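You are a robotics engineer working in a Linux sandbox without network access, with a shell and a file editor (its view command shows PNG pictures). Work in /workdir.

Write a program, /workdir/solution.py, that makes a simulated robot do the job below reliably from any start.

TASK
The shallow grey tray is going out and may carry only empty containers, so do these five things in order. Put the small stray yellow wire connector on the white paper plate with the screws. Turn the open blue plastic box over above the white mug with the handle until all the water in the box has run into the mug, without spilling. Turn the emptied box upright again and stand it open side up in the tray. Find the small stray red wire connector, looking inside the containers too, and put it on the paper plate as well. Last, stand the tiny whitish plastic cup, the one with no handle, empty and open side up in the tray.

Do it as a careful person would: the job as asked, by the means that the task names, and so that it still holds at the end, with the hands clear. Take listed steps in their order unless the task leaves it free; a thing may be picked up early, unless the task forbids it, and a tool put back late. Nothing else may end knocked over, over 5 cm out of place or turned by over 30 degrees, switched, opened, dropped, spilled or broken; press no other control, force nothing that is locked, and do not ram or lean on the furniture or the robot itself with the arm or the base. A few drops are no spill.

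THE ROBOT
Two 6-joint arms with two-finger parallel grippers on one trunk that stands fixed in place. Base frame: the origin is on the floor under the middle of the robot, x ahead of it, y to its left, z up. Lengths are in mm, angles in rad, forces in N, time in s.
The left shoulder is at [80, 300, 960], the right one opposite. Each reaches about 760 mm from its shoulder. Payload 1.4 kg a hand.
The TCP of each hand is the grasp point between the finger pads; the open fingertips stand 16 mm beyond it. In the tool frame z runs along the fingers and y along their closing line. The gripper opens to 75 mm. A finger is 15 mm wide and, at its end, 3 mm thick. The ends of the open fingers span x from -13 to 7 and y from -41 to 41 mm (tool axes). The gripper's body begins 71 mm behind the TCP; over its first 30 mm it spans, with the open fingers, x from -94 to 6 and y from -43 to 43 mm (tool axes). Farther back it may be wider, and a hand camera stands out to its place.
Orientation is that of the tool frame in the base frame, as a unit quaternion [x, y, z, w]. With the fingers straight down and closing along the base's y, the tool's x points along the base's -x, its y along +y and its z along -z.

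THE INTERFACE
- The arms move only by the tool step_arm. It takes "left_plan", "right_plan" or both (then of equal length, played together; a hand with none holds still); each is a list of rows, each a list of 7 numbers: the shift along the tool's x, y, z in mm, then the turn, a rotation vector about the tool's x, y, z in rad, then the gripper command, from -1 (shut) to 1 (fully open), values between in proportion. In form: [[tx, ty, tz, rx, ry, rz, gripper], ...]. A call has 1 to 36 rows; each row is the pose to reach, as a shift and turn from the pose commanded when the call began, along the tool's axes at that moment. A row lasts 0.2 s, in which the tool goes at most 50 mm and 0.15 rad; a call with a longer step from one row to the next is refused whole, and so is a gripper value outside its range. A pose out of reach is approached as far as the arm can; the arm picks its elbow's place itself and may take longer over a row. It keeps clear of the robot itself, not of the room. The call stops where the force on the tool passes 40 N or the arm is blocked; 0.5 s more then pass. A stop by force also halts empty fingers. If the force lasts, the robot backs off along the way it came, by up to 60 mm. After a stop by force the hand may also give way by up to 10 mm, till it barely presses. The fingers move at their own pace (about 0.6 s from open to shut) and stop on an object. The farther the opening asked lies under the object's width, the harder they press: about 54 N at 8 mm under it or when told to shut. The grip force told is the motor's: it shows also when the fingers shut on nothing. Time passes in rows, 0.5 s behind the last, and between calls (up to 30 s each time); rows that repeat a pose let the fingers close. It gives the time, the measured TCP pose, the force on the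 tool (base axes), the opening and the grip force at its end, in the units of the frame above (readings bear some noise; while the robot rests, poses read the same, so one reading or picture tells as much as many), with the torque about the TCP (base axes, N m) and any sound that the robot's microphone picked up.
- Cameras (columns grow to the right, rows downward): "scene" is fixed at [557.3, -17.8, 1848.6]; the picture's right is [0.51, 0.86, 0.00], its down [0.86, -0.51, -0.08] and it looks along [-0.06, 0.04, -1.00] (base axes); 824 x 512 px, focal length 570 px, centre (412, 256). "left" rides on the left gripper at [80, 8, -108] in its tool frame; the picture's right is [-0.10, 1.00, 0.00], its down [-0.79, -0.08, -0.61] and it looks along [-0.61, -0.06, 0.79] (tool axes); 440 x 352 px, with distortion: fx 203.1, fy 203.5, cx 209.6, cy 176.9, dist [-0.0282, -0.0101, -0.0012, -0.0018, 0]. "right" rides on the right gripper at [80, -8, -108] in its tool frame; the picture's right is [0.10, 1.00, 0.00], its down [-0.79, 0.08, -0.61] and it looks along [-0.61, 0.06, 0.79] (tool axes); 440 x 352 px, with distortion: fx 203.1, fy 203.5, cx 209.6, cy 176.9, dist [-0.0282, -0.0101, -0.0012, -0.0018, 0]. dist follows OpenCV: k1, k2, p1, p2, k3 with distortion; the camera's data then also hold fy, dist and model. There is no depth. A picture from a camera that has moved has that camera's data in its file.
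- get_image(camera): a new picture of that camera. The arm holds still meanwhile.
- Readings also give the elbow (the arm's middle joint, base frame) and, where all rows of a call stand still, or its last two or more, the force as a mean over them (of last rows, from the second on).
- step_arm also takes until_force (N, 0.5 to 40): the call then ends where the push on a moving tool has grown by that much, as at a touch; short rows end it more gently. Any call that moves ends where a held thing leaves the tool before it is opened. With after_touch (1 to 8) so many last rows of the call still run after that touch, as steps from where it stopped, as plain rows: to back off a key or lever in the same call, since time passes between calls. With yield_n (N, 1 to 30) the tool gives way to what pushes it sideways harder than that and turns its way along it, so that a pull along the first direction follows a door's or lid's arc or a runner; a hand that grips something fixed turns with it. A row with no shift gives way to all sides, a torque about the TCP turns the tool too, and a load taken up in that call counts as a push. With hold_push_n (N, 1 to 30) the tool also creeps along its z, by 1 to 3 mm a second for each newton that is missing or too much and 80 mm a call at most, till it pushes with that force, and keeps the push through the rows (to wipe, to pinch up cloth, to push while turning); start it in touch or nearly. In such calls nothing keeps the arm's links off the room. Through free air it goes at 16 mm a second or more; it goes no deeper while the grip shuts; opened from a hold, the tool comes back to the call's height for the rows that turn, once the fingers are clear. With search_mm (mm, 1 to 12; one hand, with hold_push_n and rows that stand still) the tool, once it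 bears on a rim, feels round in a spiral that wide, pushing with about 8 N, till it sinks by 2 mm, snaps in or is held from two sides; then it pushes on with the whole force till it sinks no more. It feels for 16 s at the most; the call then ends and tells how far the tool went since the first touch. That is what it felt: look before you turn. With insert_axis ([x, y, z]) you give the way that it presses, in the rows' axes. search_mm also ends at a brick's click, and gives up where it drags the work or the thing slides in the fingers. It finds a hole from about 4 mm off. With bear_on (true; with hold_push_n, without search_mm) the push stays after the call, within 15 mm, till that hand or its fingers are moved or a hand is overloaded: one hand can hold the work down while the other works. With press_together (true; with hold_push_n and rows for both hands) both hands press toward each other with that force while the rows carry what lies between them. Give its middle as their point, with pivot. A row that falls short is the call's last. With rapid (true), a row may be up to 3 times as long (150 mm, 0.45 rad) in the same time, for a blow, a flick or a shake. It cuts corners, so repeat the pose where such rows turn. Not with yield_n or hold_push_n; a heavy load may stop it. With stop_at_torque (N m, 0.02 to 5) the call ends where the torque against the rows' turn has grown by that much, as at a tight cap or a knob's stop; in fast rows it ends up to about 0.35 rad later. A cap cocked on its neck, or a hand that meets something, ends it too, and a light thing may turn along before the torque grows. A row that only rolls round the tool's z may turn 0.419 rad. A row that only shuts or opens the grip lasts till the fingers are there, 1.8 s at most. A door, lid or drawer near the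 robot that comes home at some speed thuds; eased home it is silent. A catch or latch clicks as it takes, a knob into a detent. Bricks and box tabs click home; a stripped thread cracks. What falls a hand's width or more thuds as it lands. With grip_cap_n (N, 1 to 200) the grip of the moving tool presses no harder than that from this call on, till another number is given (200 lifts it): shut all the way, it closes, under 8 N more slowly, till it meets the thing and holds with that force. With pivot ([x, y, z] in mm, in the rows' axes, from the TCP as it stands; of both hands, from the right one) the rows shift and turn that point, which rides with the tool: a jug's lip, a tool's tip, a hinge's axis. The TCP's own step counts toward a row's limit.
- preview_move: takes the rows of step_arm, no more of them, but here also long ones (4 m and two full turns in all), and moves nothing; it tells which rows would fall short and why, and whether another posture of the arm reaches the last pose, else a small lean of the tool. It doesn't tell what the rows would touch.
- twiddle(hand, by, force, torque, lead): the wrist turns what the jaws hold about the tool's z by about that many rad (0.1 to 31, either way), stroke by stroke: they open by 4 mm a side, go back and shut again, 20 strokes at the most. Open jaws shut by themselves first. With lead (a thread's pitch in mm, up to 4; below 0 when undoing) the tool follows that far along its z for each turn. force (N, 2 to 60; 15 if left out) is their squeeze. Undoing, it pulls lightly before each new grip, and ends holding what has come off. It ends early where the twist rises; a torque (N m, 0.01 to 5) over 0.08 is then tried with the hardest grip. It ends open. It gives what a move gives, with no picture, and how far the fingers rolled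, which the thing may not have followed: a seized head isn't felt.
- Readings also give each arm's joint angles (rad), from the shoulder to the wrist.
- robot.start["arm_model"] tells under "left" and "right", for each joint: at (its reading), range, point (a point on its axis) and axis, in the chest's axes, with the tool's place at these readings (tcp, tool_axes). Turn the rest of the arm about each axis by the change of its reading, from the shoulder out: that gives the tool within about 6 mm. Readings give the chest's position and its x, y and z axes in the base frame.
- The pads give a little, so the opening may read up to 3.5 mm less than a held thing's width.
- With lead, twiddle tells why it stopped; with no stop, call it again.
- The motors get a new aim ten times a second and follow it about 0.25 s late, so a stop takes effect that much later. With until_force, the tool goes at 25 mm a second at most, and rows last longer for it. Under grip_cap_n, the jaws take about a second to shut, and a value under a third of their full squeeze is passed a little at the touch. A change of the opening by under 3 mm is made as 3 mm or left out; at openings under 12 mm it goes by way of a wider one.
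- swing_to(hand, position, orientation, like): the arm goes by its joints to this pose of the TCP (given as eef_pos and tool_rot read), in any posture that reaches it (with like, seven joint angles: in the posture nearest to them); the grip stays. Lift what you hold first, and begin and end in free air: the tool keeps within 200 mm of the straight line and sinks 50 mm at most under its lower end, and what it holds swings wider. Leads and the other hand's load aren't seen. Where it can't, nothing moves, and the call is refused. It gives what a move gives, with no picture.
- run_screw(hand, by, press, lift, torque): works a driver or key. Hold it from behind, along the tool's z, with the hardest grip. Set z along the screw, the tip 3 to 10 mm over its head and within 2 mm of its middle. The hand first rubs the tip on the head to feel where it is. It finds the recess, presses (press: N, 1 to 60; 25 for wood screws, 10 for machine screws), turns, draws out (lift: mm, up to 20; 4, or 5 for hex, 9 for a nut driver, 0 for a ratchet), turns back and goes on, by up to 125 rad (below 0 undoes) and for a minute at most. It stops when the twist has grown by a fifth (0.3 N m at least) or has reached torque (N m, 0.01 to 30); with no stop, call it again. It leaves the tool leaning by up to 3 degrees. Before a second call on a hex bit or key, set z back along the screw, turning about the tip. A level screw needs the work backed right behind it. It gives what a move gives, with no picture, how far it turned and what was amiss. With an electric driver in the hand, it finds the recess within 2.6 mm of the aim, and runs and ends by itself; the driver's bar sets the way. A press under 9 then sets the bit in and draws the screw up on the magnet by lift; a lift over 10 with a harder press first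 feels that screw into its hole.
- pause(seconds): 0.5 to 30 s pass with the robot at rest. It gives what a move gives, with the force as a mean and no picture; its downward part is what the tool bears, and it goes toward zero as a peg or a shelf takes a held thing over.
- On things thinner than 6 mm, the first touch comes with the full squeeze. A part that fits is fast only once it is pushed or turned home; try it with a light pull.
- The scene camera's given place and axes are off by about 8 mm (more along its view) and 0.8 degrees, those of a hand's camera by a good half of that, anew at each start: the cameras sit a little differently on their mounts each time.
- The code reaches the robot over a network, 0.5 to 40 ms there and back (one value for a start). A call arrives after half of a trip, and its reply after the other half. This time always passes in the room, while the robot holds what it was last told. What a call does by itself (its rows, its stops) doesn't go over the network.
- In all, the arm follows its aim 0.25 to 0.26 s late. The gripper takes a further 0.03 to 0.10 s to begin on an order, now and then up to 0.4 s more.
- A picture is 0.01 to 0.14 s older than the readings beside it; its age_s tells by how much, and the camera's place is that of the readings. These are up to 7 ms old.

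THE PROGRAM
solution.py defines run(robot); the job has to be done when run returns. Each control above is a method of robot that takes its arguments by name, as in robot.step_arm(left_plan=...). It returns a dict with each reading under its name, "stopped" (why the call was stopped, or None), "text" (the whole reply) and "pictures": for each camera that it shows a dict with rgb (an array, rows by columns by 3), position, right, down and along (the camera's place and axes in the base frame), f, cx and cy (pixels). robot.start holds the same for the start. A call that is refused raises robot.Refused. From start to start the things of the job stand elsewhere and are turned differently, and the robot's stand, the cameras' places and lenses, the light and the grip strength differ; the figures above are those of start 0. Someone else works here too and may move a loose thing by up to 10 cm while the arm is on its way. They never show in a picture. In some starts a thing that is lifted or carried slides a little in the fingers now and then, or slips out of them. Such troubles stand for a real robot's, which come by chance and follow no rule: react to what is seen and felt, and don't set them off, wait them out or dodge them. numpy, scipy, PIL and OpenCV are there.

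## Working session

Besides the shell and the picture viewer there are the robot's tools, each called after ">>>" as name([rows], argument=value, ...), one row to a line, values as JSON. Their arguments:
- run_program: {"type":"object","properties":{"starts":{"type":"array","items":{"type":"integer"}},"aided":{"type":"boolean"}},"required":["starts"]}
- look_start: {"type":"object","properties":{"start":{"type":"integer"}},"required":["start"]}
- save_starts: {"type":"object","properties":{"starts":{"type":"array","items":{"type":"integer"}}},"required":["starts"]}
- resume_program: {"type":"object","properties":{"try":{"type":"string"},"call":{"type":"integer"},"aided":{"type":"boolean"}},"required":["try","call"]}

Start 0 reads:
time: 0.0
left_eef_pos: [396.1, 300.3, 884.4]
left_tool_rot: [0.003, 1.0, 0.003, -0.002]
left_ft_force: [0.3, -0.1, 0.2]
left_torque: [0.01, 0.02, -0.03]
left_grip_width: 75.0
left_gripper_force: 0.0
left_joint angles: [0.002, 0.468, 0.0, 1.628, 1.049, 1.578, -0.003]
left_elbow: [199.0, 299.9, 1195.9]
right_eef_pos: [393.9, -301.2, 884.4]
right_tool_rot: [-0.001, 1.0, 0.002, -0.007]
right_ft_force: [-1.3, -0.5, 0.8]
right_torque: [0.0, 0.02, -0.01]
right_grip_width: 75.0
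right_gripper_force: 0.1
right_joint angles: [-0.003, 0.469, 0.0, 1.63, 1.058, 1.569, -0.005]
right_elbow: [198.8, -301.1, 1195.1]
chest position: [-0.0, 0.1, 960.0]
chest axes: [[1.0, 0.0, 0.0], [0.0, 1.0, 0.0], [0.0, 0.0, 1.0]]
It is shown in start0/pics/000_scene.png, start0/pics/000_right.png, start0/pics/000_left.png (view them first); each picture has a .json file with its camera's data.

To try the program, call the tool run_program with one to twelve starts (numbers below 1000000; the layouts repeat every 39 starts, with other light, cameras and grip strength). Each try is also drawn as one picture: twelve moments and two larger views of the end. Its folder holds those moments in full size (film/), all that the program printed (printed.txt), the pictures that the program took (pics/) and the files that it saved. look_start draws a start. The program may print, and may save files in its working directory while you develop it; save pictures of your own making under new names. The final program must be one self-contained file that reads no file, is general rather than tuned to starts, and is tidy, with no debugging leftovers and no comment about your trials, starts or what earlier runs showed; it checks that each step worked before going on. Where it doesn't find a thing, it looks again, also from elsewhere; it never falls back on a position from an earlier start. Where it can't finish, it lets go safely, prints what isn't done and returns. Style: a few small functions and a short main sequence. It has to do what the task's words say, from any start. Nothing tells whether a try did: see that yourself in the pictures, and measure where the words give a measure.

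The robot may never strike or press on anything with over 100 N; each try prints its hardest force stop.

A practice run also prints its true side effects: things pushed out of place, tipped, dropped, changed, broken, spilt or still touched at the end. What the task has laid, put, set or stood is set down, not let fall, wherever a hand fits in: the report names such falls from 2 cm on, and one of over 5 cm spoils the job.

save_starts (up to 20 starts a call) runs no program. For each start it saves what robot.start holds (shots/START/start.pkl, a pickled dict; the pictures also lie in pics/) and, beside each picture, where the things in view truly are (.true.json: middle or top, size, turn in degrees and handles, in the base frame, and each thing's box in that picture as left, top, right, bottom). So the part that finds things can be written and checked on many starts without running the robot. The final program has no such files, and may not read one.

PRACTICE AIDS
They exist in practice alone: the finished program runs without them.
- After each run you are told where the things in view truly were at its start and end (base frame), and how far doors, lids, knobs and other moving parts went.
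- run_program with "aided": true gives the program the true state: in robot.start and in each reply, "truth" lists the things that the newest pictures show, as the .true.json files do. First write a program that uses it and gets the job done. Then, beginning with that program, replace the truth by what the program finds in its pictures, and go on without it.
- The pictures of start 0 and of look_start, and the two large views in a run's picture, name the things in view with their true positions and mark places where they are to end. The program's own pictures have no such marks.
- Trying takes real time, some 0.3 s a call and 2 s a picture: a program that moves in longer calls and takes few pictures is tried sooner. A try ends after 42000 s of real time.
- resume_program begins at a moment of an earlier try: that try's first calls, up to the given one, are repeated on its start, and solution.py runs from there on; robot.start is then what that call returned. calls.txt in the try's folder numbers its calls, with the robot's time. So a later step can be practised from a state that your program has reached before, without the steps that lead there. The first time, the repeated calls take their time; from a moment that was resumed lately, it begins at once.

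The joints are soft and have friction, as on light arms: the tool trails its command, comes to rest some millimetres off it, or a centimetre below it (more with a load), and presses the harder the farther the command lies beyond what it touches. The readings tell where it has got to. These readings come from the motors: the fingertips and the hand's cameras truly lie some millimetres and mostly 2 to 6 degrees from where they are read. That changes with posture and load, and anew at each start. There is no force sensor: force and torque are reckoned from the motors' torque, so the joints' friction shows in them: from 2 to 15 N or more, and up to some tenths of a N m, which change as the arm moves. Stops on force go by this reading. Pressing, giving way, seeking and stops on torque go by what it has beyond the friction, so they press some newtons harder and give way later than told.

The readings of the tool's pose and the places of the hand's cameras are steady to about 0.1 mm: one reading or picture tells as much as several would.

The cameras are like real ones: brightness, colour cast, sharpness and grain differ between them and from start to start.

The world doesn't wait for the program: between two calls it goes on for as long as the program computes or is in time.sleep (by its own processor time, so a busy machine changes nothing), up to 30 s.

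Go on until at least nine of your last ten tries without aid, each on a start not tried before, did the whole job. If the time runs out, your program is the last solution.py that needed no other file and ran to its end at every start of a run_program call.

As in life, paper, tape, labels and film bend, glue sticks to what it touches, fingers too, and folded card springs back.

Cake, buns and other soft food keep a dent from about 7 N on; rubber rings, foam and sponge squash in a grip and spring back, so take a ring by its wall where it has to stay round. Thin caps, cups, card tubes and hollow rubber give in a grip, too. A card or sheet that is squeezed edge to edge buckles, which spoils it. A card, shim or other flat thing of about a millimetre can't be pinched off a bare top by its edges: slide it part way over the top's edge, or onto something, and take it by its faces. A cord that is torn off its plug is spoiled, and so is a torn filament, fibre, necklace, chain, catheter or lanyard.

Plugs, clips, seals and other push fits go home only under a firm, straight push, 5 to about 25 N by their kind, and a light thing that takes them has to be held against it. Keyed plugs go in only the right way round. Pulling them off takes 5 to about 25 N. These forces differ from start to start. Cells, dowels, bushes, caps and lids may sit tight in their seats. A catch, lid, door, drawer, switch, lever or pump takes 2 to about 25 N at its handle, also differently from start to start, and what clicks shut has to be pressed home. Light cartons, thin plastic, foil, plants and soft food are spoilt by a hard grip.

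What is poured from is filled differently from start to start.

```bash
cd /workdir; ls -laR . | head -50; cat start0/pics/*.json; nproc; free -g; python3 -V; pip list 2>/dev/null
```

```text
.:
total 16
drwxr-xr-x  4 agent agent 4096 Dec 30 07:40 .
drwxr-xr-x 22 root  root  4096 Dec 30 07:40 ..
drwxr-xr-x  2 agent agent 4096 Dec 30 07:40 pics
drwxr-xr-x  3 agent agent 4096 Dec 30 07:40 start0

./pics:
total 8
drwxr-xr-x 2 agent agent 4096 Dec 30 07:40 .
drwxr-xr-x 4 agent agent 4096 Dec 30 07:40 ..

./start0:
total 12
drwxr-xr-x 3 agent agent 4096 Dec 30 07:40 .
drwxr-xr-x 4 agent agent 4096 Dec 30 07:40 ..
drwxr-xr-x 2 agent agent 4096 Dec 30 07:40 pics

./start0/pics:
total 1132
drwxr-xr-x 2 agent agent   4096 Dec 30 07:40 .
drwxr-xr-x 3 agent agent   4096 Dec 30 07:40 ..
-rw-r--r-- 1 agent agent    277 Jan  1  1970 000_left.json
-rw-r--r-- 1 agent agent 230123 Jan  1  1970 000_left.png
-rw-r--r-- 1 agent agent    277 Jan  1  1970 000_right.json
-rw-r--r-- 1 agent agent 269937 Jan  1  1970 000_right.png
-rw-r--r-- 1 agent agent    195 Jan  1  1970 000_scene.json
-rw-r--r-- 1 agent agent 634394 Jan  1  1970 000_scene.png
{"position": [316.8, 308.5, 992.4], "right": [0.1038, 0.9946, 0.0069], "down": [0.7878, -0.0864, 0.6099], "along": [0.6072, -0.0578, -0.7925], "f": 203.1, "cx": 209.6, "cy": 176.9, "fy": 203.5, "dist": [-0.0282, -0.0101, -0.0012, -0.0018, 0], "model": "radial", "age_s": 0.118}{"position": [316.3, -308.3, 993.5], "right": [-0.0982, 0.9951, 0.0053], "down": [0.7946, 0.0752, 0.6024], "along": [0.5992, 0.0633, -0.7981], "f": 203.1, "cx": 209.6, "cy": 176.9, "fy": 203.5, "dist": [-0.0282, -0.0101, -0.0012, -0.0018, 0], "model": "radial", "age_s": 0.133}{"position": [557.3, -17.8, 1848.6], "right": [0.5123, 0.8588, 0.0], "down": [0.8563, -0.5109, -0.0753],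 "along": [-0.0647, 0.0386, -0.9972], "f": 569.8, "cx": 412.0, "cy": 256.0, "age_s": 0.121}2
               total        used        free      shared  buff/cache   available
Mem:               3           0           3           0           0           3
Swap:              0           0           0
Python 3.13.15
```

View /workdir/start0/pics/000_scene.png

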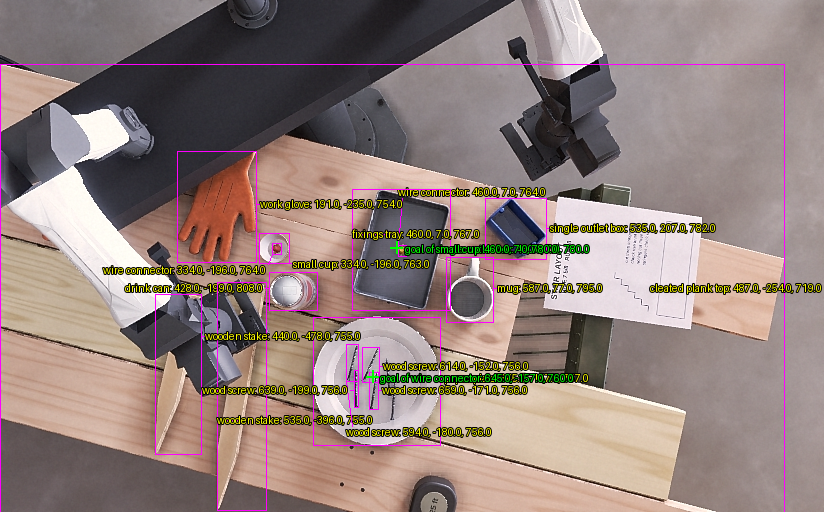

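View /workdir/start0/pics/000_right.png

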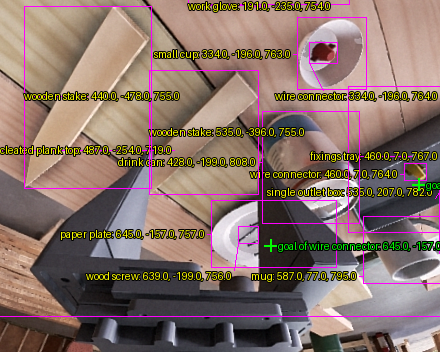

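View /workdir/start0/pics/000_left.png

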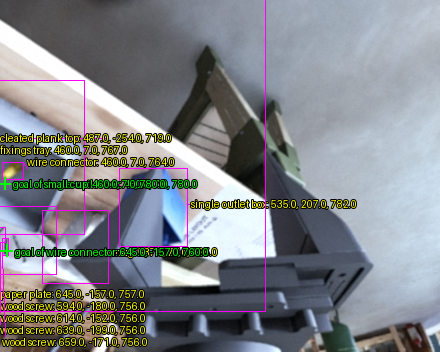

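>>> save_starts(starts=[0,1,2,3,4,5,6,7,8,9,10,11,12,13,14,15,16,17,18,19])

```text
shots/0: start.pkl, pics/000_scene.true.json, pics/000_right.true.json, pics/000_left.true.json
shots/1: start.pkl, pics/000_scene.true.json, pics/000_right.true.json, pics/000_left.true.json
shots/2: start.pkl, pics/000_scene.true.json, pics/000_right.true.json, pics/000_left.true.json
shots/3: start.pkl, pics/000_scene.true.json, pics/000_right.true.json, pics/000_left.true.json
shots/4: start.pkl, pics/000_scene.true.json, pics/000_right.true.json, pics/000_left.true.json
shots/5: start.pkl, pics/000_scene.true.json, pics/000_right.true.json, pics/000_left.true.json
shots/6: start.pkl, pics/000_scene.true.json, pics/000_right.true.json, pics/000_left.true.json
shots/7: start.pkl, pics/000_scene.true.json, pics/000_right.true.json, pics/000_left.true.json
shots/8: start.pkl, pics/000_scene.true.json, pics/000_right.true.json, pics/000_left.true.json
shots/9: start.pkl, pics/000_scene.true.json, pics/000_right.true.json, pics/000_left.true.json
shots/10: start.pkl, pics/000_scene.true.json, pics/000_right.true.json, pics/000_left.true.json
shots/11: start.pkl, pics/000_scene.true.json, pics/000_right.true.json, pics/000_left.true.json
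shots/12: start.pkl, pics/000_scene.true.json, pics/000_right.true.json, pics/000_left.true.json
shots/13: start.pkl, pics/000_scene.true.json, pics/000_right.true.json, pics/000_left.true.json
shots/14: start.pkl, pics/000_scene.true.json, pics/000_right.true.json, pics/000_left.true.json
shots/15: start.pkl, pics/000_scene.true.json, pics/000_right.true.json, pics/000_left.true.json
shots/16: start.pkl, pics/000_scene.true.json, pics/000_right.true.json, pics/000_left.true.json
shots/17: start.pkl, pics/000_scene.true.json, pics/000_right.true.json, pics/000_left.true.json
shots/18: start.pkl, pics/000_scene.true.json, pics/000_right.true.json, pics/000_left.true.json
shots/19: start.pkl, pics/000_scene.true.json, pics/000_right.true.json, pics/000_left.true.json
```

```bash
cd /workdir; ls -R shots | head -40; cat shots/0/pics/*scene*.true.json; python3 -c "
import numpy, scipy, cv2, PIL; print(numpy.__version__, scipy.__version__, cv2.__version__, PIL.__version__)
import importlib
for m in ['torch','sklearn','skimage','matplotlib','numba','mujoco']:
    try: importlib.import_module(m); print(m,'ok')
    except Exception as e: print(m,'no')
"; which gcc g++ cc
```

```text
shots:
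0
1
10
11
12
13
14
15
16
17
18
19
2
3
4
5
6
7
8
9

shots/0:
pics
start.pkl

shots/0/pics:
000_left.json
000_left.png
000_left.true.json
000_right.json
000_right.png
000_right.true.json
000_scene.json
000_scene.png
000_scene.true.json

shots/1:
pics
start.pkl
{"time_s": 0.0, "things": [{"name": "wire connector", "centre": [460.0, 7.0, 764.0], "size": [16.0, 16.0, 26.0], "yaw": 135.0, "tilt": 0, "foot_top_z": [751.0, 777.0], "box": [398, 245, 406, 256]}, {"name": "paper plate", "centre": [645.0, -157.0, 757.0], "size": [236.0, 236.0, 20.0], "yaw": 135.0, "tilt": 0, "foot_top_z": [747.0, 767.0], "box": [313, 317, 440, 445]}, {"name": "single outlet box", "centre": [535.0, 207.0, 782.0], "size": [57.0, 95.0, 70.0], "yaw": -79.0, "tilt": 0, "foot_top_z": [747.0, 817.0], "box": [485, 198, 546, 259]}, {"name": "mug", "centre": [587.0, 77.0, 795.0], "size": [116.0, 78.0, 95.0], "yaw": 140.0, "tilt": 0, "foot_top_z": [747.0, 842.0], "handles": [[546.0, 111.0, 803.0]], "box": [446, 257, 493, 322]}, {"name": "fixings tray", "centre": [460.0, 7.0, 767.0], "size": [200.0, 140.0, 40.0], "yaw": 135.0, "tilt": 0, "foot_top_z": [747.0, 787.0], "box": [352, 189, 450, 310]}, {"name": "wire connector", "centre": [334.0, -196.0, 764.0], "size": [16.0, 16.0, 26.0], "yaw": 135.0, "tilt": 0, "foot_top_z": [751.0, 777.0], "box": [272, 243, 281, 254]}, {"name": "small cup", "centre": [334.0, -196.0, 763.0], "size": [56.0, 55.0, 31.0], "yaw": 135.0, "tilt": 0, "foot_top_z": [747.0, 778.0], "box": [259, 233, 289, 263]}, {"name": "drink can", "centre": [428.0, -199.0, 808.0], "size": [66.0, 66.0, 122.0], "yaw": 150.0, "tilt": 0, "foot_top_z": [747.0, 869.0], "box": [269, 272, 317, 310]}, {"name": "cleated plank top", "centre": [487.0, -254.0, 719.0], "size": [737.0, 2430.0, 57.0], "yaw": 135.0, "tilt":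 0, "foot_top_z": [690.0, 747.0], "box": [0, 64, 784, 512]}, {"name": "wooden stake", "centre": [535.0, -396.0, 755.0], "size": [420.0, 36.0, 16.0], "yaw": 141.0, "tilt": 0, "foot_top_z": [747.0, 763.0], "box": [217, 282, 266, 510]}, {"name": "wooden stake", "centre": [440.0, -478.0, 755.0], "size": [300.0, 36.0, 16.0], "yaw": 138.0, "tilt": 0, "foot_top_z": [747.0, 763.0], "box": [155, 294, 201, 454]}, {"name": "work glove", "centre": [191.0, -235.0, 754.0], "corners": [[222.0, -350.0, 753.0], [303.0, -294.0, 754.0], [136.0, -124.0, 751.0], [74.0, -177.0, 754.0]], "top_z": 761.0, "box": [177, 151, 256, 262]}, {"name": "wood screw", "centre": [594.0, -180.0, 756.0], "size": [68.0, 8.0, 8.0], "yaw": 135.0, "tilt": 1, "foot_top_z": [751.0, 760.0], "box": [346, 344, 358, 381]}, {"name": "wood screw", "centre": [614.0, -152.0, 756.0], "size": [68.0, 8.0, 8.0], "yaw": 125.0, "tilt": 1, "foot_top_z": [751.0, 760.0], "box": [362, 347, 379, 382]}, {"name": "wood screw", "centre": [639.0, -199.0, 756.0], "size": [68.0, 8.0, 8.0], "yaw": 150.0, "tilt": 1, "foot_top_z": [751.0, 760.0], "box": [354, 370, 358, 407]}, {"name": "wood screw", "centre": [659.0, -171.0, 756.0], "size": [68.0, 8.0, 8.0], "yaw": 140.0, "tilt": 1, "foot_top_z": [751.0, 760.0], "box": [369, 372, 378, 409]}]}2.3.5 1.16.1 4.12.0 12.3.0
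torch no
sklearn no
skimage no
matplotlib no
numba no
mujoco okwhich: no gcc in (/usr/local/sbin:/usr/local/bin:/usr/sbin:/usr/bin:/sbin:/bin)
which: no g++ in (/usr/local/sbin:/usr/local/bin:/usr/sbin:/usr/bin:/sbin:/bin)
which: no cc in (/usr/local/sbin:/usr/local/bin:/usr/sbin:/usr/bin:/sbin:/bin)
```

>>> save_starts(starts=[20,21,22,23,24,25,26,27,28,29,30,31,32,33,34,35,36,37,38])

```text
shots/20: start.pkl, pics/000_scene.true.json, pics/000_right.true.json, pics/000_left.true.json
shots/21: start.pkl, pics/000_scene.true.json, pics/000_right.true.json, pics/000_left.true.json
shots/22: start.pkl, pics/000_scene.true.json, pics/000_right.true.json, pics/000_left.true.json
shots/23: start.pkl, pics/000_scene.true.json, pics/000_right.true.json, pics/000_left.true.json
shots/24: start.pkl, pics/000_scene.true.json, pics/000_right.true.json, pics/000_left.true.json
shots/25: start.pkl, pics/000_scene.true.json, pics/000_right.true.json, pics/000_left.true.json
shots/26: start.pkl, pics/000_scene.true.json, pics/000_right.true.json, pics/000_left.true.json
shots/27: start.pkl, pics/000_scene.true.json, pics/000_right.true.json, pics/000_left.true.json
shots/28: start.pkl, pics/000_scene.true.json, pics/000_right.true.json, pics/000_left.true.json
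shots/29: start.pkl, pics/000_scene.true.json, pics/000_right.true.json, pics/000_left.true.json
shots/30: start.pkl, pics/000_scene.true.json, pics/000_right.true.json, pics/000_left.true.json
shots/31: start.pkl, pics/000_scene.true.json, pics/000_right.true.json, pics/000_left.true.json
shots/32: start.pkl, pics/000_scene.true.json, pics/000_right.true.json, pics/000_left.true.json
shots/33: start.pkl, pics/000_scene.true.json, pics/000_right.true.json, pics/000_left.true.json
shots/34: start.pkl, pics/000_scene.true.json, pics/000_right.true.json, pics/000_left.true.json
shots/35: start.pkl, pics/000_scene.true.json, pics/000_right.true.json, pics/000_left.true.json
shots/36: start.pkl, pics/000_scene.true.json, pics/000_right.true.json, pics/000_left.true.json
shots/37: start.pkl, pics/000_scene.true.json, pics/000_right.true.json, pics/000_left.true.json
shots/38: start.pkl, pics/000_scene.true.json, pics/000_right.true.json, pics/000_left.true.json
```

```bash
cd /workdir; python3 -c "
import pickle, numpy as np
s=pickle.load(open('shots/1/start.pkl','rb'))
def show(d,ind=0):
    for k,v in d.items():
        if isinstance(v,dict): print(' '*ind+k+':'); show(v,ind+2)
        elif isinstance(v,np.ndarray) and v.size>20: print(' '*ind+k,v.shape,v.dtype)
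        else: print(' '*ind+k,repr(v)[:1500])
show(s)
"
```

```text
stopped None
text 'time: 0.0\nleft_eef_pos: [399.1, 303.1, 885.0]\nleft_tool_rot: [-0.001, 1.0, 0.003, 0.004]\nleft_ft_force: [-1.1, -0.2, 0.0]\nleft_torque: [0.03, -0.01, -0.01]\nleft_grip_width: 75.0\nleft_gripper_force: 0.1\nleft_joint angles: [-0.005, 0.466, 0.0, 1.627, 1.04, 1.576, -0.005]\nleft_elbow: [199.0, 301.0, 1195.9]\nright_eef_pos: [397.7, -302.3, 884.5]\nright_tool_rot: [0.0, 1.0, -0.002, 0.002]\nright_ft_force: [-0.2, -0.2, 0.3]\nright_torque: [-0.01, 0.0, -0.01]\nright_grip_width: 75.0\nright_gripper_force: 0.1\nright_joint angles: [-0.005, 0.468, 0.0, 1.627, 1.042, 1.574, -0.005]\nright_elbow: [199.0, -301.0, 1196.0]\nchest position: [-0.1, -0.0, 960.0]\nchest axes: [[1.0, 0.0, 0.0], [0.0, 1.0, 0.0], [0.0, 0.0, 1.0]]'
time 0.0
left_eef_pos [399.1, 303.1, 885.0]
left_tool_rot [-0.001, 1.0, 0.003, 0.004]
left_ft_force [-1.1, -0.2, 0.0]
left_torque [0.03, -0.01, -0.01]
left_grip_width 75.0
left_gripper_force 0.1
left_joint angles [-0.005, 0.466, 0.0, 1.627, 1.04, 1.576, -0.005]
left_elbow [199.0, 301.0, 1195.9]
right_eef_pos [397.7, -302.3, 884.5]
right_tool_rot [0.0, 1.0, -0.002, 0.002]
right_ft_force [-0.2, -0.2, 0.3]
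right_torque [-0.01, 0.0, -0.01]
right_grip_width 75.0
right_gripper_force 0.1
right_joint angles [-0.005, 0.468, 0.0, 1.627, 1.042, 1.574, -0.005]
right_elbow [199.0, -301.0, 1196.0]
chest position [-0.1, -0.0, 960.0]
chest axes [[1.0, 0.0, 0.0], [0.0, 1.0, 0.0], [0.0, 0.0, 1.0]]
pictures:
  scene:
    position array([ 421.7,   42.9, 1835.6])
    right array([-0.3859, -0.9225,  0.    ])
    down array([-0.9196,  0.3847, -0.0801])
    along array([ 0.0739, -0.0309, -0.9968])
    f 649.8
    cx 412.0
    cy 256.0
    age_s 0.04
    rgb (512, 824, 3) uint8
  right:
    position array([ 316.2, -309.2,  992.5])
    right array([-0.0979,  0.9952, -0.0026])
    down array([0.7845, 0.0788, 0.6151])
    along array([ 0.6124,  0.0582, -0.7884])
    f 203.1
    cx 209.6
    cy 176.9
    fy 203.5
    dist array([-0.0282, -0.0101, -0.0012, -0.0018,  0.    ])
    model 'radial'
    age_s 0.04
    rgb (352, 440, 3) uint8
  left:
    position array([317.7, 309.9, 991.9])
    right array([0.096 , 0.9953, 0.0066])
    down array([ 0.7811, -0.0794,  0.6193])
    along array([ 0.617 , -0.0543, -0.7851])
    f 203.1
    cx 209.6
    cy 176.9
    fy 203.5
    dist array([-0.0282, -0.0101, -0.0012, -0.0018,  0.    ])
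    model 'radial'
    age_s 0.052
    rgb (352, 440, 3) uint8
arm_model:
  left:
    at [-0.00576, 0.46583, 0.0, 1.62647, 1.04004, 1.57621, -0.00471]
    range [[-2.58309, 3.01942], [-1.53589, 2.05949], [0.0, 0.0], [0.03491, 3.05433], [-1.53589, 1.53589], [0.03491, 3.10669], [-2.05949, 2.05949]]
    point [[60.0, 300.0, -40.9], [80.0, 300.1, 0.0], [80.0, 300.1, 0.0], [198.6, 300.8, 235.9], [440.9, 302.2, 165.8], [481.1, 302.4, 92.2], [441.9, 302.4, 56.5]]
    axis [[0.0, 0.0, -1.0], [-0.0058, 1.0, 0.0], [0.0, 0.0, 0.0], [-0.0058, 1.0, 0.0], [-0.0058, 1.0, 0.0], [0.9999, 0.0058, 0.0093], [-0.0092, -0.0054, 0.9999]]
    slides [False, False, False, False, False, False, False]
    tcp [399.1, 303.1, -74.9]
    tool_axes [[-1.0, -0.0011, -0.0093], [-0.0012, 1.0, 0.0054], [0.0092, 0.0054, -0.9999]]
  right:
    at [-0.00506, 0.46775, 0.0, 1.62752, 1.04283, 1.57359, -0.00489]
    range [[-2.58309, 3.01942], [-1.53589, 2.05949], [0.0, 0.0], [0.03491, 3.05433], [-1.53589, 1.53589], [0.03491, 3.10669], [-2.05949, 2.05949]]
    point [[60.0, -300.0, -40.9], [80.0, -300.1, 0.0], [80.0, -300.1, 0.0], [199.0, -300.7, 235.6], [441.1, -301.9, 164.9], [480.9, -302.1, 91.1], [441.5, -302.0, 55.6]]
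    axis [[0.0, 0.0, 1.0], [0.005, 1.0, 0.0], [0.0, 0.0, 0.0], [0.005, 1.0, 0.0], [0.005, 1.0, 0.0], [-1.0, 0.005, -0.0037], [0.0037, -0.0027, -1.0]]
    slides [False, False, False, False, False, False, False]
    tcp [398.0, -302.4, -75.5]
    tool_axes [[-1.0, 0.0002, -0.0037], [0.0002, 1.0, -0.0027], [0.0037, -0.0027, -1.0]]
```

```bash
cd /workdir; mkdir -p dev out; cat > dev/common.py <<'E'
import pickle, json, numpy as np, cv2
def load(n):
    s=pickle.load(open(f'/workdir/shots/{n}/start.pkl','rb'))
    t=json.load(open(f'/workdir/shots/{n}/pics/000_scene.true.json'))['things']
    return s,t
def montage(ims,cols,path=None,scale=1):
    h=max(i.shape[0] for i in ims); w=max(i.shape[1] for i in ims)
    rows=(len(ims)+cols-1)//cols
    M=np.zeros((rows*h,cols*w,3),np.uint8)
    for k,i in enumerate(ims):
        M[k//cols*h:k//cols*h+i.shape[0],k%cols*w:k%cols*w+i.shape[1]]=i
    if scale!=1: M=cv2.resize(M,None,fx=scale,fy=scale,interpolation=cv2.INTER_AREA if scale<1 else cv2.INTER_CUBIC)
    if path: cv2.imwrite(path,M[...,::-1])
    return M
def label(im,t):
    im=np.ascontiguousarray(im).copy()
    cv2.putText(im,str(t),(4,18),0,.6,(0,0,0),3);cv2.putText(im,str(t),(4,18),0,.6,(0,255,0),1); return im
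E
cd dev; python3 -c "
from common import *
for n in range(39):
    s,t=load(n)
    c=s['pictures']['scene']
    print(n,'cam',c['position'],c['f'],c['rgb'].shape)
    for x in t:
        if x['name'] in('wire connector','paper plate','single outlet box','mug','fixings tray','small cup','drink can'):
            print('   ',x['name'][:8],[int(v) for v in x['centre']],[int(v) for v in x['size']],int(x['yaw']),x['tilt'] or '',[int(v) for v in x['foot_top_z']],end=';')
    print('  others',sorted(set(x['name'] for x in t)-set(('wire connector','paper plate','single outlet box','mug','fixings tray','small cup','drink can','wood screw','cleated plank top'))))
" | sed 's/    //g; s/, /,/g' | cut -c1-700
python3 -c "
from common import *
for k in range(0,39,6):
    montage([label(load(n)[0]['pictures']['scene']['rgb'],n) for n in range(k,min(39,k+6))],2,f'../out/sc{k}.png')
"
```

```text
0 cam [ 557.3  -17.8 1848.6] 569.8 (512,824,3)
wire con [460,7,764] [16,16,26] 135  [751,777];paper pl [645,-157,757] [236,236,20] 135  [747,767];single o [535,207,782] [57,95,70] -79  [747,817];mug [587,77,795] [116,78,95] 140  [747,842];fixings  [460,7,767] [200,140,40] 135  [747,787];wire con [334,-196,764] [16,16,26] 135  [751,777];small cu [334,-196,763] [56,55,31] 135  [747,778];drink ca [428,-199,808] [66,66,122] 150  [747,869];  others ['wooden stake','work glove']
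1 cam [ 421.7   42.9 1835.6] 649.8 (512,824,3)
wire con [460,7,764] [16,16,26] 135  [751,777];paper pl [645,-157,757] [236,236,20] 135  [747,767];single o [564,185,782] [57,95,70] 157  [747,817];mug [608,85,795] [116,78,95] -133  [747,842];fixings  [460,7,767] [200,140,40] 135  [747,787];wire con [334,-196,764] [16,16,26] 135  [751,777];small cu [334,-196,763] [56,55,31] 135  [747,778];drink ca [428,-199,808] [66,66,122] 150  [747,869];  others ['wooden stake','work glove']
2 cam [ 589.1 -257.3 1813.3] 659.2 (512,824,3)
wire con [495,42,764] [16,16,26] 135  [751,777];paper pl [680,-122,757] [236,236,20] 135  [747,767];single o [580,287,782] [57,95,70] -176  [747,818];mug [672,151,795] [116,78,95] -42  [747,842];fixings  [495,42,767] [200,140,40] 135  [747,787];wire con [370,-161,764] [16,16,26] 135  [751,777];small cu [370,-161,763] [56,55,31] 135  [747,778];drink ca [463,-164,808] [66,66,122] 150  [747,869];  others ['wooden stake','work glove']
3 cam [ 301.5 -168.  1822. ] 601.4 (512,824,3)
wire con [424,42,764] [16,16,26] 135  [751,777];paper pl [610,-122,757] [236,236,20] 135  [747,767];single o [456,192,782] [57,95,70] 23  [747,817];mug [569,118,795] [116,78,95] -166  [747,842];fixings  [424,42,767] [200,140,40] 135  [747,787];wire con [299,-161,764] [16,16,26] 135  [751,777];small cu [299,-161,763] [56,55,31] 135  [747,778];drink ca [393,-164,808] [66,66,122] 150  [747,869];  others ['wooden stake','work glove']
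4 cam [ 594.6  232.6 1806. ] 703.4 (512,824,3)
wire con [389,7,764] [16,16,26] 135  [751,777];paper pl [574,-157,757] [236,236,20] 135  [747,767];single o [404,197,782] [57,95,70] -84  [747,817];mug [534,111,795] [116,78,95] 13  [747,842];fixings  [389,7,767] [200,140,40] 135  [747,787];wire con [264,-196,764] [16,16,26] 135  [751,777];small cu [264,-196,763] [56,55,31] 135  [747,778];drink ca [357,-199,808] [66,66,122] 150  [747,869];  others ['layout sheet','wooden stake']
5 cam [ 343.  -139.  1842.9] 677.7 (512,824,3)
wire con [460,78,764] [16,16,26] 135  [751,777];paper pl [645,-86,757] [236,236,20] 135  [747,767];single o [492,250,782] [57,95,70] 33  [747,817];mug [589,153,795] [116,78,95] -128  [747,842];fixings  [460,78,767] [200,140,40] 135  [747,787];wire con [334,-126,764] [16,16,26] 135  [751,777];small cu [334,-126,763] [56,55,31] 135  [747,778];drink ca [428,-128,808] [66,66,122] 150  [747,869];  others ['layout sheet','wooden stake','work glove']
6 cam [ 713.1   33.8 1823. ] 568.4 (512,824,3)
wire con [460,78,764] [16,16,26] 135  [751,777];paper pl [645,-86,757] [236,236,20] 135  [747,767];single o [538,322,782] [57,95,70] -149  [747,817];mug [598,175,795] [116,78,95] -167  [747,842];fixings  [460,78,767] [200,140,40] 135  [747,787];wire con [334,-126,764] [16,16,26] 135  [751,777];small cu [334,-126,763] [56,55,31] 135  [747,778];drink ca [428,-128,808] [66,66,122] 150  [747,869];  others ['wooden stake','work glove']
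7 cam [ 193.1  -39.2 1808.4] 667.4 (512,824,3)
wire con [424,42,764] [16,16,26] 135  [751,777];paper pl [610,-122,757] [236,236,20] 135  [747,767];single o [470,201,782] [57,95,70] -45  [747,817];mug [580,115,795] [116,78,95] 32  [747,842];fixings  [424,42,767] [200,140,40] 135  [747,787];wire con [299,-161,764] [16,16,26] 135  [751,777];small cu [299,-161,763] [56,55,31] 135  [747,778];drink ca [393,-164,808] [66,66,122] 150  [747,869];  others ['wooden stake','work glove']
8 cam [ 310.5 -171.1 1827.7] 659.0 (512,824,3)
wire con [460,7,764] [16,16,26] 135  [751,777];paper pl [645,-157,757] [236,236,20] 135  [747,767];single o [532,146,782] [57,95,70] 100  [747,817];mug [635,58,795] [116,78,95] -45  [747,842];fixings  [460,7,767] [200,140,40] 135  [747,787];wire con [334,-196,764] [16,16,26] 135  [751,777];small cu [334,-196,763] [56,55,31] 135  [747,778];drink ca [428,-199,808] [66,66,122] 150  [747,869];  others ['wooden stake','work glove']
9 cam [ 485.7 -166.6 2190.4] 703.4 (512,824,3)
wire con [460,78,764] [16,16,26] 135  [751,777];paper pl [645,-86,757] [236,236,20] 135  [747,767];single o [535,321,782] [57,95,70] -119  [747,817];mug [575,172,795] [116,78,95] -141  [747,842];fixings  [460,78,767] [200,140,40] 135  [747,787];wire con [334,-126,764] [16,16,26] 135  [751,777];small cu [334,-126,763] [56,55,31] 135  [747,778];drink ca [428,-128,808] [66,66,122] 150  [747,869];  others ['wooden stake','work glove']
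10 cam [ 351.   124.5 1835.8] 616.0 (512,824,3)
wire con [424,42,764] [16,16,26] 135  [751,777];paper pl [610,-122,757] [236,236,20] 135  [747,767];single o [462,208,782] [57,95,70] 60  [747,817];mug [578,133,795] [116,78,95] -62  [747,842];fixings  [424,42,767] [200,140,40] 135  [747,787];wire con [299,-161,764] [16,16,26] 135  [751,777];small cu [299,-161,763] [56,55,31] 135  [747,778];drink ca [393,-164,808] [66,66,122] 150  [747,869];  others ['wooden stake','work glove']
11 cam [ 301.4  -92.7 1844.5] 698.8 (512,824,3)
wire con [495,42,764] [16,16,26] 135  [751,777];paper pl [680,-122,757] [236,236,20] 135  [747,767];single o [540,238,782] [57,95,70] -105  [747,817];mug [642,113,795] [116,78,95] 51  [747,842];fixings  [495,42,767] [200,140,40] 135  [747,787];wire con [370,-161,764] [16,16,26] 135  [751,777];small cu [370,-161,763] [56,55,31] 135  [747,778];drink ca [463,-164,808] [66,66,122] 150  [747,869];  others ['wooden stake','work glove']
12 cam [ 563.-9.3 1827.7] 567.4 (512,824,3)
wire con [424,42,764] [16,16,26] 135  [751,777];paper pl [610,-122,757] [236,236,20] 135  [747,767];single o [559,293,783] [57,95,70] -40  [747,818];mug [571,132,795] [116,78,95] 135  [747,842];fixings  [424,42,767] [200,140,40] 135  [747,787];wire con [299,-161,764] [16,16,26] 135  [751,777];small cu [299,-161,763] [56,55,31] 135  [747,778];drink ca [393,-164,808] [66,66,122] 150  [747,869];  others ['wooden stake','work glove']
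13 cam [ 288.78.2 1806.1] 633.5 (512,824,3)
wire con [389,7,764] [16,16,26] 135  [751,777];paper pl [574,-157,757] [236,236,20] 135  [747,767];single o [539,241,783] [57,95,70] 165  [747,818];mug [608,63,795] [116,78,95] -47  [747,842];fixings  [389,7,767] [200,140,40] 135  [747,787];wire con [264,-196,764] [16,16,26] 135  [751,777];small cu [264,-196,763] [56,55,31] 135  [747,778];drink ca [357,-199,808] [66,66,122] 150  [747,869];  others ['layout sheet','wooden stake']
14 cam [7.1400e+02 1.0000e+00 1.8039e+03] 562.4 (512,824,3)
wire con [424,42,764] [16,16,26] 135  [751,777];paper pl [610,-122,757] [236,236,20] 135  [747,767];single o [521,260,782] [57,95,70] -33  [747,817];mug [640,117,795] [116,78,95] 143  [747,842];fixings  [424,42,767] [200,140,40] 135  [747,787];wire con [299,-161,764] [16,16,26] 135  [751,777];small cu [299,-161,763] [56,55,31] 135  [747,778];drink ca [393,-164,808] [66,66,122] 150  [747,869];  others ['wooden stake','work glove']
15 cam [ 329.7 -281.8 1801.9] 638.3 (512,824,3)
wire con [460,7,764] [16,16,26] 135  [751,777];paper pl [645,-157,757] [236,236,20] 135  [747,767];single o [529,160,782] [57,95,70] 50  [747,817];mug [606,73,795] [116,78,95] -127  [747,842];fixings  [460,7,767] [200,140,40] 135  [747,787];wire con [334,-196,764] [16,16,26] 135  [751,777];small cu [334,-196,763] [56,55,31] 135  [747,778];drink ca [428,-199,808] [66,66,122] 150  [747,869];  others ['wooden stake','work glove']
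16 cam [ 305.2  -76.7 1825.9] 622.6 (512,824,3)
wire con [389,7,764] [16,16,26] 135  [751,777];paper pl [574,-157,757] [236,236,20] 135  [747,767];single o [507,240,783] [57,95,70] 161  [747,818];mug [558,110,795] [116,78,95] -147  [747,842];fixings  [389,7,767] [200,140,40] 135  [747,787];wire con [264,-196,764] [16,16,26] 135  [751,777];small cu [264,-196,763] [56,55,31] 135  [747,778];drink ca [357,-199,808] [66,66,122] 150  [747,869];  others ['layout sheet','wooden stake']
17 cam [ 440.  -220.5 1830.8] 658.4 (512,824,3)
wire con [460,7,764] [16,16,26] 135  [751,777];paper pl [645,-157,757] [236,236,20] 135  [747,767];single o [539,265,783] [57,95,70] 21  [747,818];mug [630,102,795] [116,78,95] 56  [747,842];fixings  [460,7,767] [200,140,40] 135  [747,787];wire con [334,-196,764] [16,16,26] 135  [751,777];small cu [334,-196,763] [56,55,31] 135  [747,778];drink ca [428,-199,808] [66,66,122] 150  [747,869];  others ['wooden stake','work glove']
18 cam [ 211.5  156.4 1783.5] 703.4 (512,824,3)
wire con [424,42,764] [16,16,26] 135  [751,777];paper pl [610,-122,757] [236,236,20] 135  [747,767];single o [514,194,782] [57,95,70] 44  [747,817];mug [600,93,795] [116,78,95] -45  [747,842];fixings  [424,42,767] [200,140,40] 135  [747,787];wire con [299,-161,764] [16,16,26] 135  [751,777];small cu [299,-161,763] [56,55,31] 135  [747,778];drink ca [393,-164,808] [66,66,122] 150  [747,869];  others ['wooden stake','work glove']
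19 cam [ 138.9 -123.2 1795.3] 603.3 (512,824,3)
wire con [424,-28,764] [16,16,26] 135  [751,777];paper pl [610,-192,757] [236,236,20] 135  [747,767];single o [515,206,782] [57,95,70] -41  [747,818];mug [584,71,795] [116,78,95] -83  [747,842];fixings  [424,-28,767] [200,140,40] 135  [747,787];wire con [299,-232,764] [16,16,26] 135  [751,777];small cu [299,-232,763] [56,55,31] 135  [747,778];drink ca [393,-235,808] [66,66,122] 150  [747,869];  others ['layout sheet','wooden stake','work glove']
20 cam [ 549.8 -294.1 1775.1] 652.8 (512,824,3)
wire con [460,78,764] [16,16,26] 135  [751,777];paper pl [645,-86,757] [236,236,20] 135  [747,767];single o [561,351,783] [57,95,70] 121  [747,818];mug [613,200,795] [116,78,95] 50  [747,842];fixings  [460,78,767] [200,140,40] 135  [747,787];wire con [334,-126,764] [16,16,26] 135  [751,777];small cu [334,-126,763] [56,55,31] 135  [747,778];drink ca [428,-128,808] [66,66,122] 150  [747,869];  others ['layout sheet','wooden stake','work glove']
21 cam [ 342.1 -207.5 1822.8] 672.8 (512,824,3)
wire con [389,7,764] [16,16,26] 135  [751,777];paper pl [574,-157,757] [236,236,20] 135  [747,767];single o [457,196,782] [57,95,70] 133  [747,817];mug [572,110,795] [116,78,95] -29  [747,842];fixings  [389,7,767] [200,140,40] 135  [747,787];wire con [264,-196,764] [16,16,26] 135  [751,777];small cu [264,-196,763] [56,55,31] 135  [747,778];drink ca [357,-199,808] [66,66,122] 150  [747,869];  others ['layout sheet','wooden stake']
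22 cam [ 543.4  241.7 1810.1] 703.4 (512,824,3)
wire con [424,42,764] [16,16,26] 135  [751,777];paper pl [610,-122,757] [236,236,20] 135  [747,767];single o [468,218,782] [57,95,70] 82  [747,817];mug [576,130,795] [116,78,95] 73  [747,842];fixings  [424,42,767] [200,140,40] 135  [747,787];wire con [299,-161,764] [16,16,26] 135  [751,777];small cu [299,-161,763] [56,55,31] 135  [747,778];drink ca [393,-164,808] [66,66,122] 150  [747,869];  others ['wooden stake','work glove']
23 cam [ 674.5   19.6 1816.7] 568.8 (512,824,3)
wire con [424,42,764] [16,16,26] 135  [751,777];paper pl [610,-122,757] [236,236,20] 135  [747,767];single o [534,292,783] [57,95,70] 30  [747,818];mug [601,146,795] [116,78,95] -39  [747,842];fixings  [424,42,767] [200,140,40] 135  [747,787];wire con [299,-161,764] [16,16,26] 135  [751,777];small cu [299,-161,763] [56,55,31] 135  [747,778];drink ca [393,-164,808] [66,66,122] 150  [747,869];  others ['wooden stake','work glove']
24 cam [ 374.7  127.6 1813.6] 694.1 (512,824,3)
wire con [460,78,764] [16,16,26] 135  [751,777];paper pl [645,-86,757] [236,236,20] 135  [747,767];single o [585,281,782] [57,95,70] 144  [747,818];mug [635,129,795] [116,78,95] -45  [747,842];fixings  [460,78,767] [200,140,40] 135  [747,787];wire con [334,-126,764] [16,16,26] 135  [751,777];small cu [334,-126,763] [56,55,31] 135  [747,778];drink ca [428,-128,808] [66,66,122] 150  [747,869];  others ['wooden stake','work glove']
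25 cam [ 436.3   53.4 1830.9] 665.9 (512,824,3)
wire con [389,7,764] [16,16,26] 135  [751,777];paper pl [574,-157,757] [236,236,20] 135  [747,767];single o [510,206,782] [57,95,70] 136  [747,817];mug [564,58,795] [116,78,95] -45  [747,842];fixings  [389,7,767] [200,140,40] 135  [747,787];wire con [264,-196,764] [16,16,26] 135  [751,777];small cu [264,-196,763] [56,55,31] 135  [747,778];drink ca [357,-199,808] [66,66,122] 150  [747,869];  others ['layout sheet','wooden stake']
26 cam [ 273.4 -159.5 1829. ] 583.1 (512,824,3)
wire con [424,42,764] [16,16,26] 135  [751,777];paper pl [610,-122,757] [236,236,20] 135  [747,767];single o [433,229,782] [57,95,70] 150  [747,817];mug [573,147,795] [116,78,95] -140  [747,842];fixings  [424,42,767] [200,140,40] 135  [747,787];wire con [299,-161,764] [16,16,26] 135  [751,777];small cu [299,-161,763] [56,55,31] 135  [747,778];drink ca [393,-164,808] [66,66,122] 150  [747,869];  others ['wooden stake','work glove']
27 cam [ 271.   -19.8 1792.6] 647.3 (512,824,3)
wire con [495,42,764] [16,16,26] 135  [751,777];paper pl [680,-122,757] [236,236,20] 135  [747,767];single o [658,264,783] [57,95,70] 168  [747,818];mug [619,123,795] [116,78,95] 156  [747,842];fixings  [495,42,767] [200,140,40] 135  [747,787];wire con [370,-161,764] [16,16,26] 135  [751,777];small cu [370,-161,763] [56,55,31] 135  [747,778];drink ca [463,-164,808] [66,66,122] 150  [747,869];  others ['wooden stake','work glove']
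28 cam [ 715.2  156.9 1788.5] 679.9 (512,824,3)
wire con [389,7,764] [16,16,26] 135  [751,777];paper pl [574,-157,757] [236,236,20] 135  [747,767];single o [491,278,783] [57,95,70] 120  [747,818];mug [554,92,795] [116,78,95] -155  [747,842];fixings  [389,7,767] [200,140,40] 135  [747,787];wire con [264,-196,764] [16,16,26] 135  [751,777];small cu [264,-196,763] [56,55,31] 135  [747,778];drink ca [357,-199,808] [66,66,122] 150  [747,869];  others ['layout sheet','wooden stake']
29 cam [ 767.2  138.6 1786.8] 627.2 (512,824,3)
wire con [424,42,764] [16,16,26] 135  [751,777];paper pl [610,-122,757] [236,236,20] 135  [747,767];single o [518,310,783] [57,95,70] 157  [747,818];mug [583,144,795] [116,78,95] -115  [747,842];fixings  [424,42,767] [200,140,40] 135  [747,787];wire con [299,-161,764] [16,16,26] 135  [751,777];small cu [299,-161,763] [56,55,31] 135  [747,778];drink ca [393,-164,808] [66,66,122] 150  [747,869];  others ['wooden stake','work glove']
30 cam [ 580.4  -57.3 1833.1] 583.2 (512,824,3)
wire con [424,-28,764] [16,16,26] 135  [751,777];paper pl [610,-192,757] [236,236,20] 135  [747,767];single o [549,182,783] [57,95,70] -25  [747,818];mug [600,23,795] [116,78,95] -45  [747,842];fixings  [424,-28,767] [200,140,40] 135  [747,787];wire con [299,-232,764] [16,16,26] 135  [751,777];small cu [299,-232,763] [56,55,31] 135  [747,778];drink ca [393,-235,808] [66,66,122] 150  [747,869];  others ['layout sheet','wooden stake','work glove']
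31 cam [ 285.3  181.1 1797.5] 666.1 (512,824,3)
wire con [424,42,764] [16,16,26] 135  [751,777];paper pl [610,-122,757] [236,236,20] 135  [747,767];single o [537,269,782] [57,95,70] 21  [747,818];mug [593,138,795] [116,78,95] -113  [747,842];fixings  [424,42,767] [200,140,40] 135  [747,787];wire con [299,-161,764] [16,16,26] 135  [751,777];small cu [299,-161,763] [56,55,31] 135  [747,778];drink ca [393,-164,808] [66,66,122] 150  [747,869];  others ['wooden stake','work glove']
32 cam [ 277.8   30.6 1816. ] 646.8 (512,824,3)
wire con [424,42,764] [16,16,26] 135  [751,777];paper pl [610,-122,757] [236,236,20] 135  [747,767];single o [525,257,782] [57,95,70] 96  [747,818];mug [583,136,795] [116,78,95] -158  [747,842];fixings  [424,42,767] [200,140,40] 135  [747,787];wire con [299,-161,764] [16,16,26] 135  [751,777];small cu [299,-161,763] [56,55,31] 135  [747,778];drink ca [393,-164,808] [66,66,122] 150  [747,869];  others ['wooden stake','work glove']
33 cam [ 320.9  237.4 1796.8] 703.4 (512,824,3)
wire con [495,42,764] [16,16,26] 135  [751,777];paper pl [680,-122,757] [236,236,20] 135  [747,767];single o [574,194,782] [57,95,70] -36  [747,817];mug [670,93,795] [116,78,95] -45  [747,842];fixings  [495,42,767] [200,140,40] 135  [747,787];wire con [370,-161,764] [16,16,26] 135  [751,777];small cu [370,-161,763] [56,55,31] 135  [747,778];drink ca [463,-164,808] [66,66,122] 150  [747,869];  others ['wooden stake','work glove']
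34 cam [ 316.1  -83.9 1837.7] 703.4 (512,824,3)
wire con [389,7,764] [16,16,26] 135  [751,777];paper pl [574,-157,757] [236,236,20] 135  [747,767];single o [470,165,782] [57,95,70] 160  [747,817];mug [564,58,795] [116,78,95] -45  [747,842];fixings  [389,7,767] [200,140,40] 135  [747,787];wire con [264,-196,764] [16,16,26] 135  [751,777];small cu [264,-196,763] [56,55,31] 135  [747,778];drink ca [357,-199,808] [66,66,122] 150  [747,869];  others ['layout sheet','wooden stake']
35 cam [ 383.2  -77.8 1847.4] 703.4 (512,824,3)
wire con [460,7,764] [16,16,26] 135  [751,777];paper pl [645,-157,757] [236,236,20] 135  [747,767];single o [528,202,782] [57,95,70] -42  [747,817];mug [592,76,795] [116,78,95] 43  [747,842];fixings  [460,7,767] [200,140,40] 135  [747,787];wire con [334,-196,764] [16,16,26] 135  [751,777];small cu [334,-196,763] [56,55,31] 135  [747,778];drink ca [428,-199,808] [66,66,122] 150  [747,869];  others ['wooden stake','work glove']
36 cam [ 300.5   50.5 1835.2] 680.9 (512,824,3)
wire con [424,42,764] [16,16,26] 135  [751,777];paper pl [610,-122,757] [236,236,20] 135  [747,767];single o [489,224,782] [57,95,70] 31  [747,817];mug [562,127,795] [116,78,95] -130  [747,842];fixings  [424,42,767] [200,140,40] 135  [747,787];wire con [299,-161,764] [16,16,26] 135  [751,777];small cu [299,-161,763] [56,55,31] 135  [747,778];drink ca [393,-164,808] [66,66,122] 150  [747,869];  others ['wooden stake','work glove']
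37 cam [ 342.2  -82.4 1816.9] 674.5 (512,824,3)
wire con [424,42,764] [16,16,26] 135  [751,777];paper pl [610,-122,757] [236,236,20] 135  [747,767];single o [533,188,782] [57,95,70] -40  [747,817];mug [600,93,795] [116,78,95] -45  [747,842];fixings  [424,42,767] [200,140,40] 135  [747,787];wire con [299,-161,764] [16,16,26] 135  [751,777];small cu [299,-161,763] [56,55,31] 135  [747,778];drink ca [393,-164,808] [66,66,122] 150  [747,869];  others ['wooden stake','work glove']
38 cam [ 460.6 -197.  1809.4] 661.5 (512,824,3)
wire con [460,78,764] [16,16,26] 135  [751,777];paper pl [645,-86,757] [236,236,20] 135  [747,767];single o [572,331,783] [57,95,70] -113  [747,818];mug [604,156,795] [116,78,95] -54  [747,842];fixings  [460,78,767] [200,140,40] 135  [747,787];wire con [334,-126,764] [16,16,26] 135  [751,777];small cu [334,-126,763] [56,55,31] 135  [747,778];drink ca [428,-128,808] [66,66,122] 150  [747,869];  others ['wooden stake','work glove']
```

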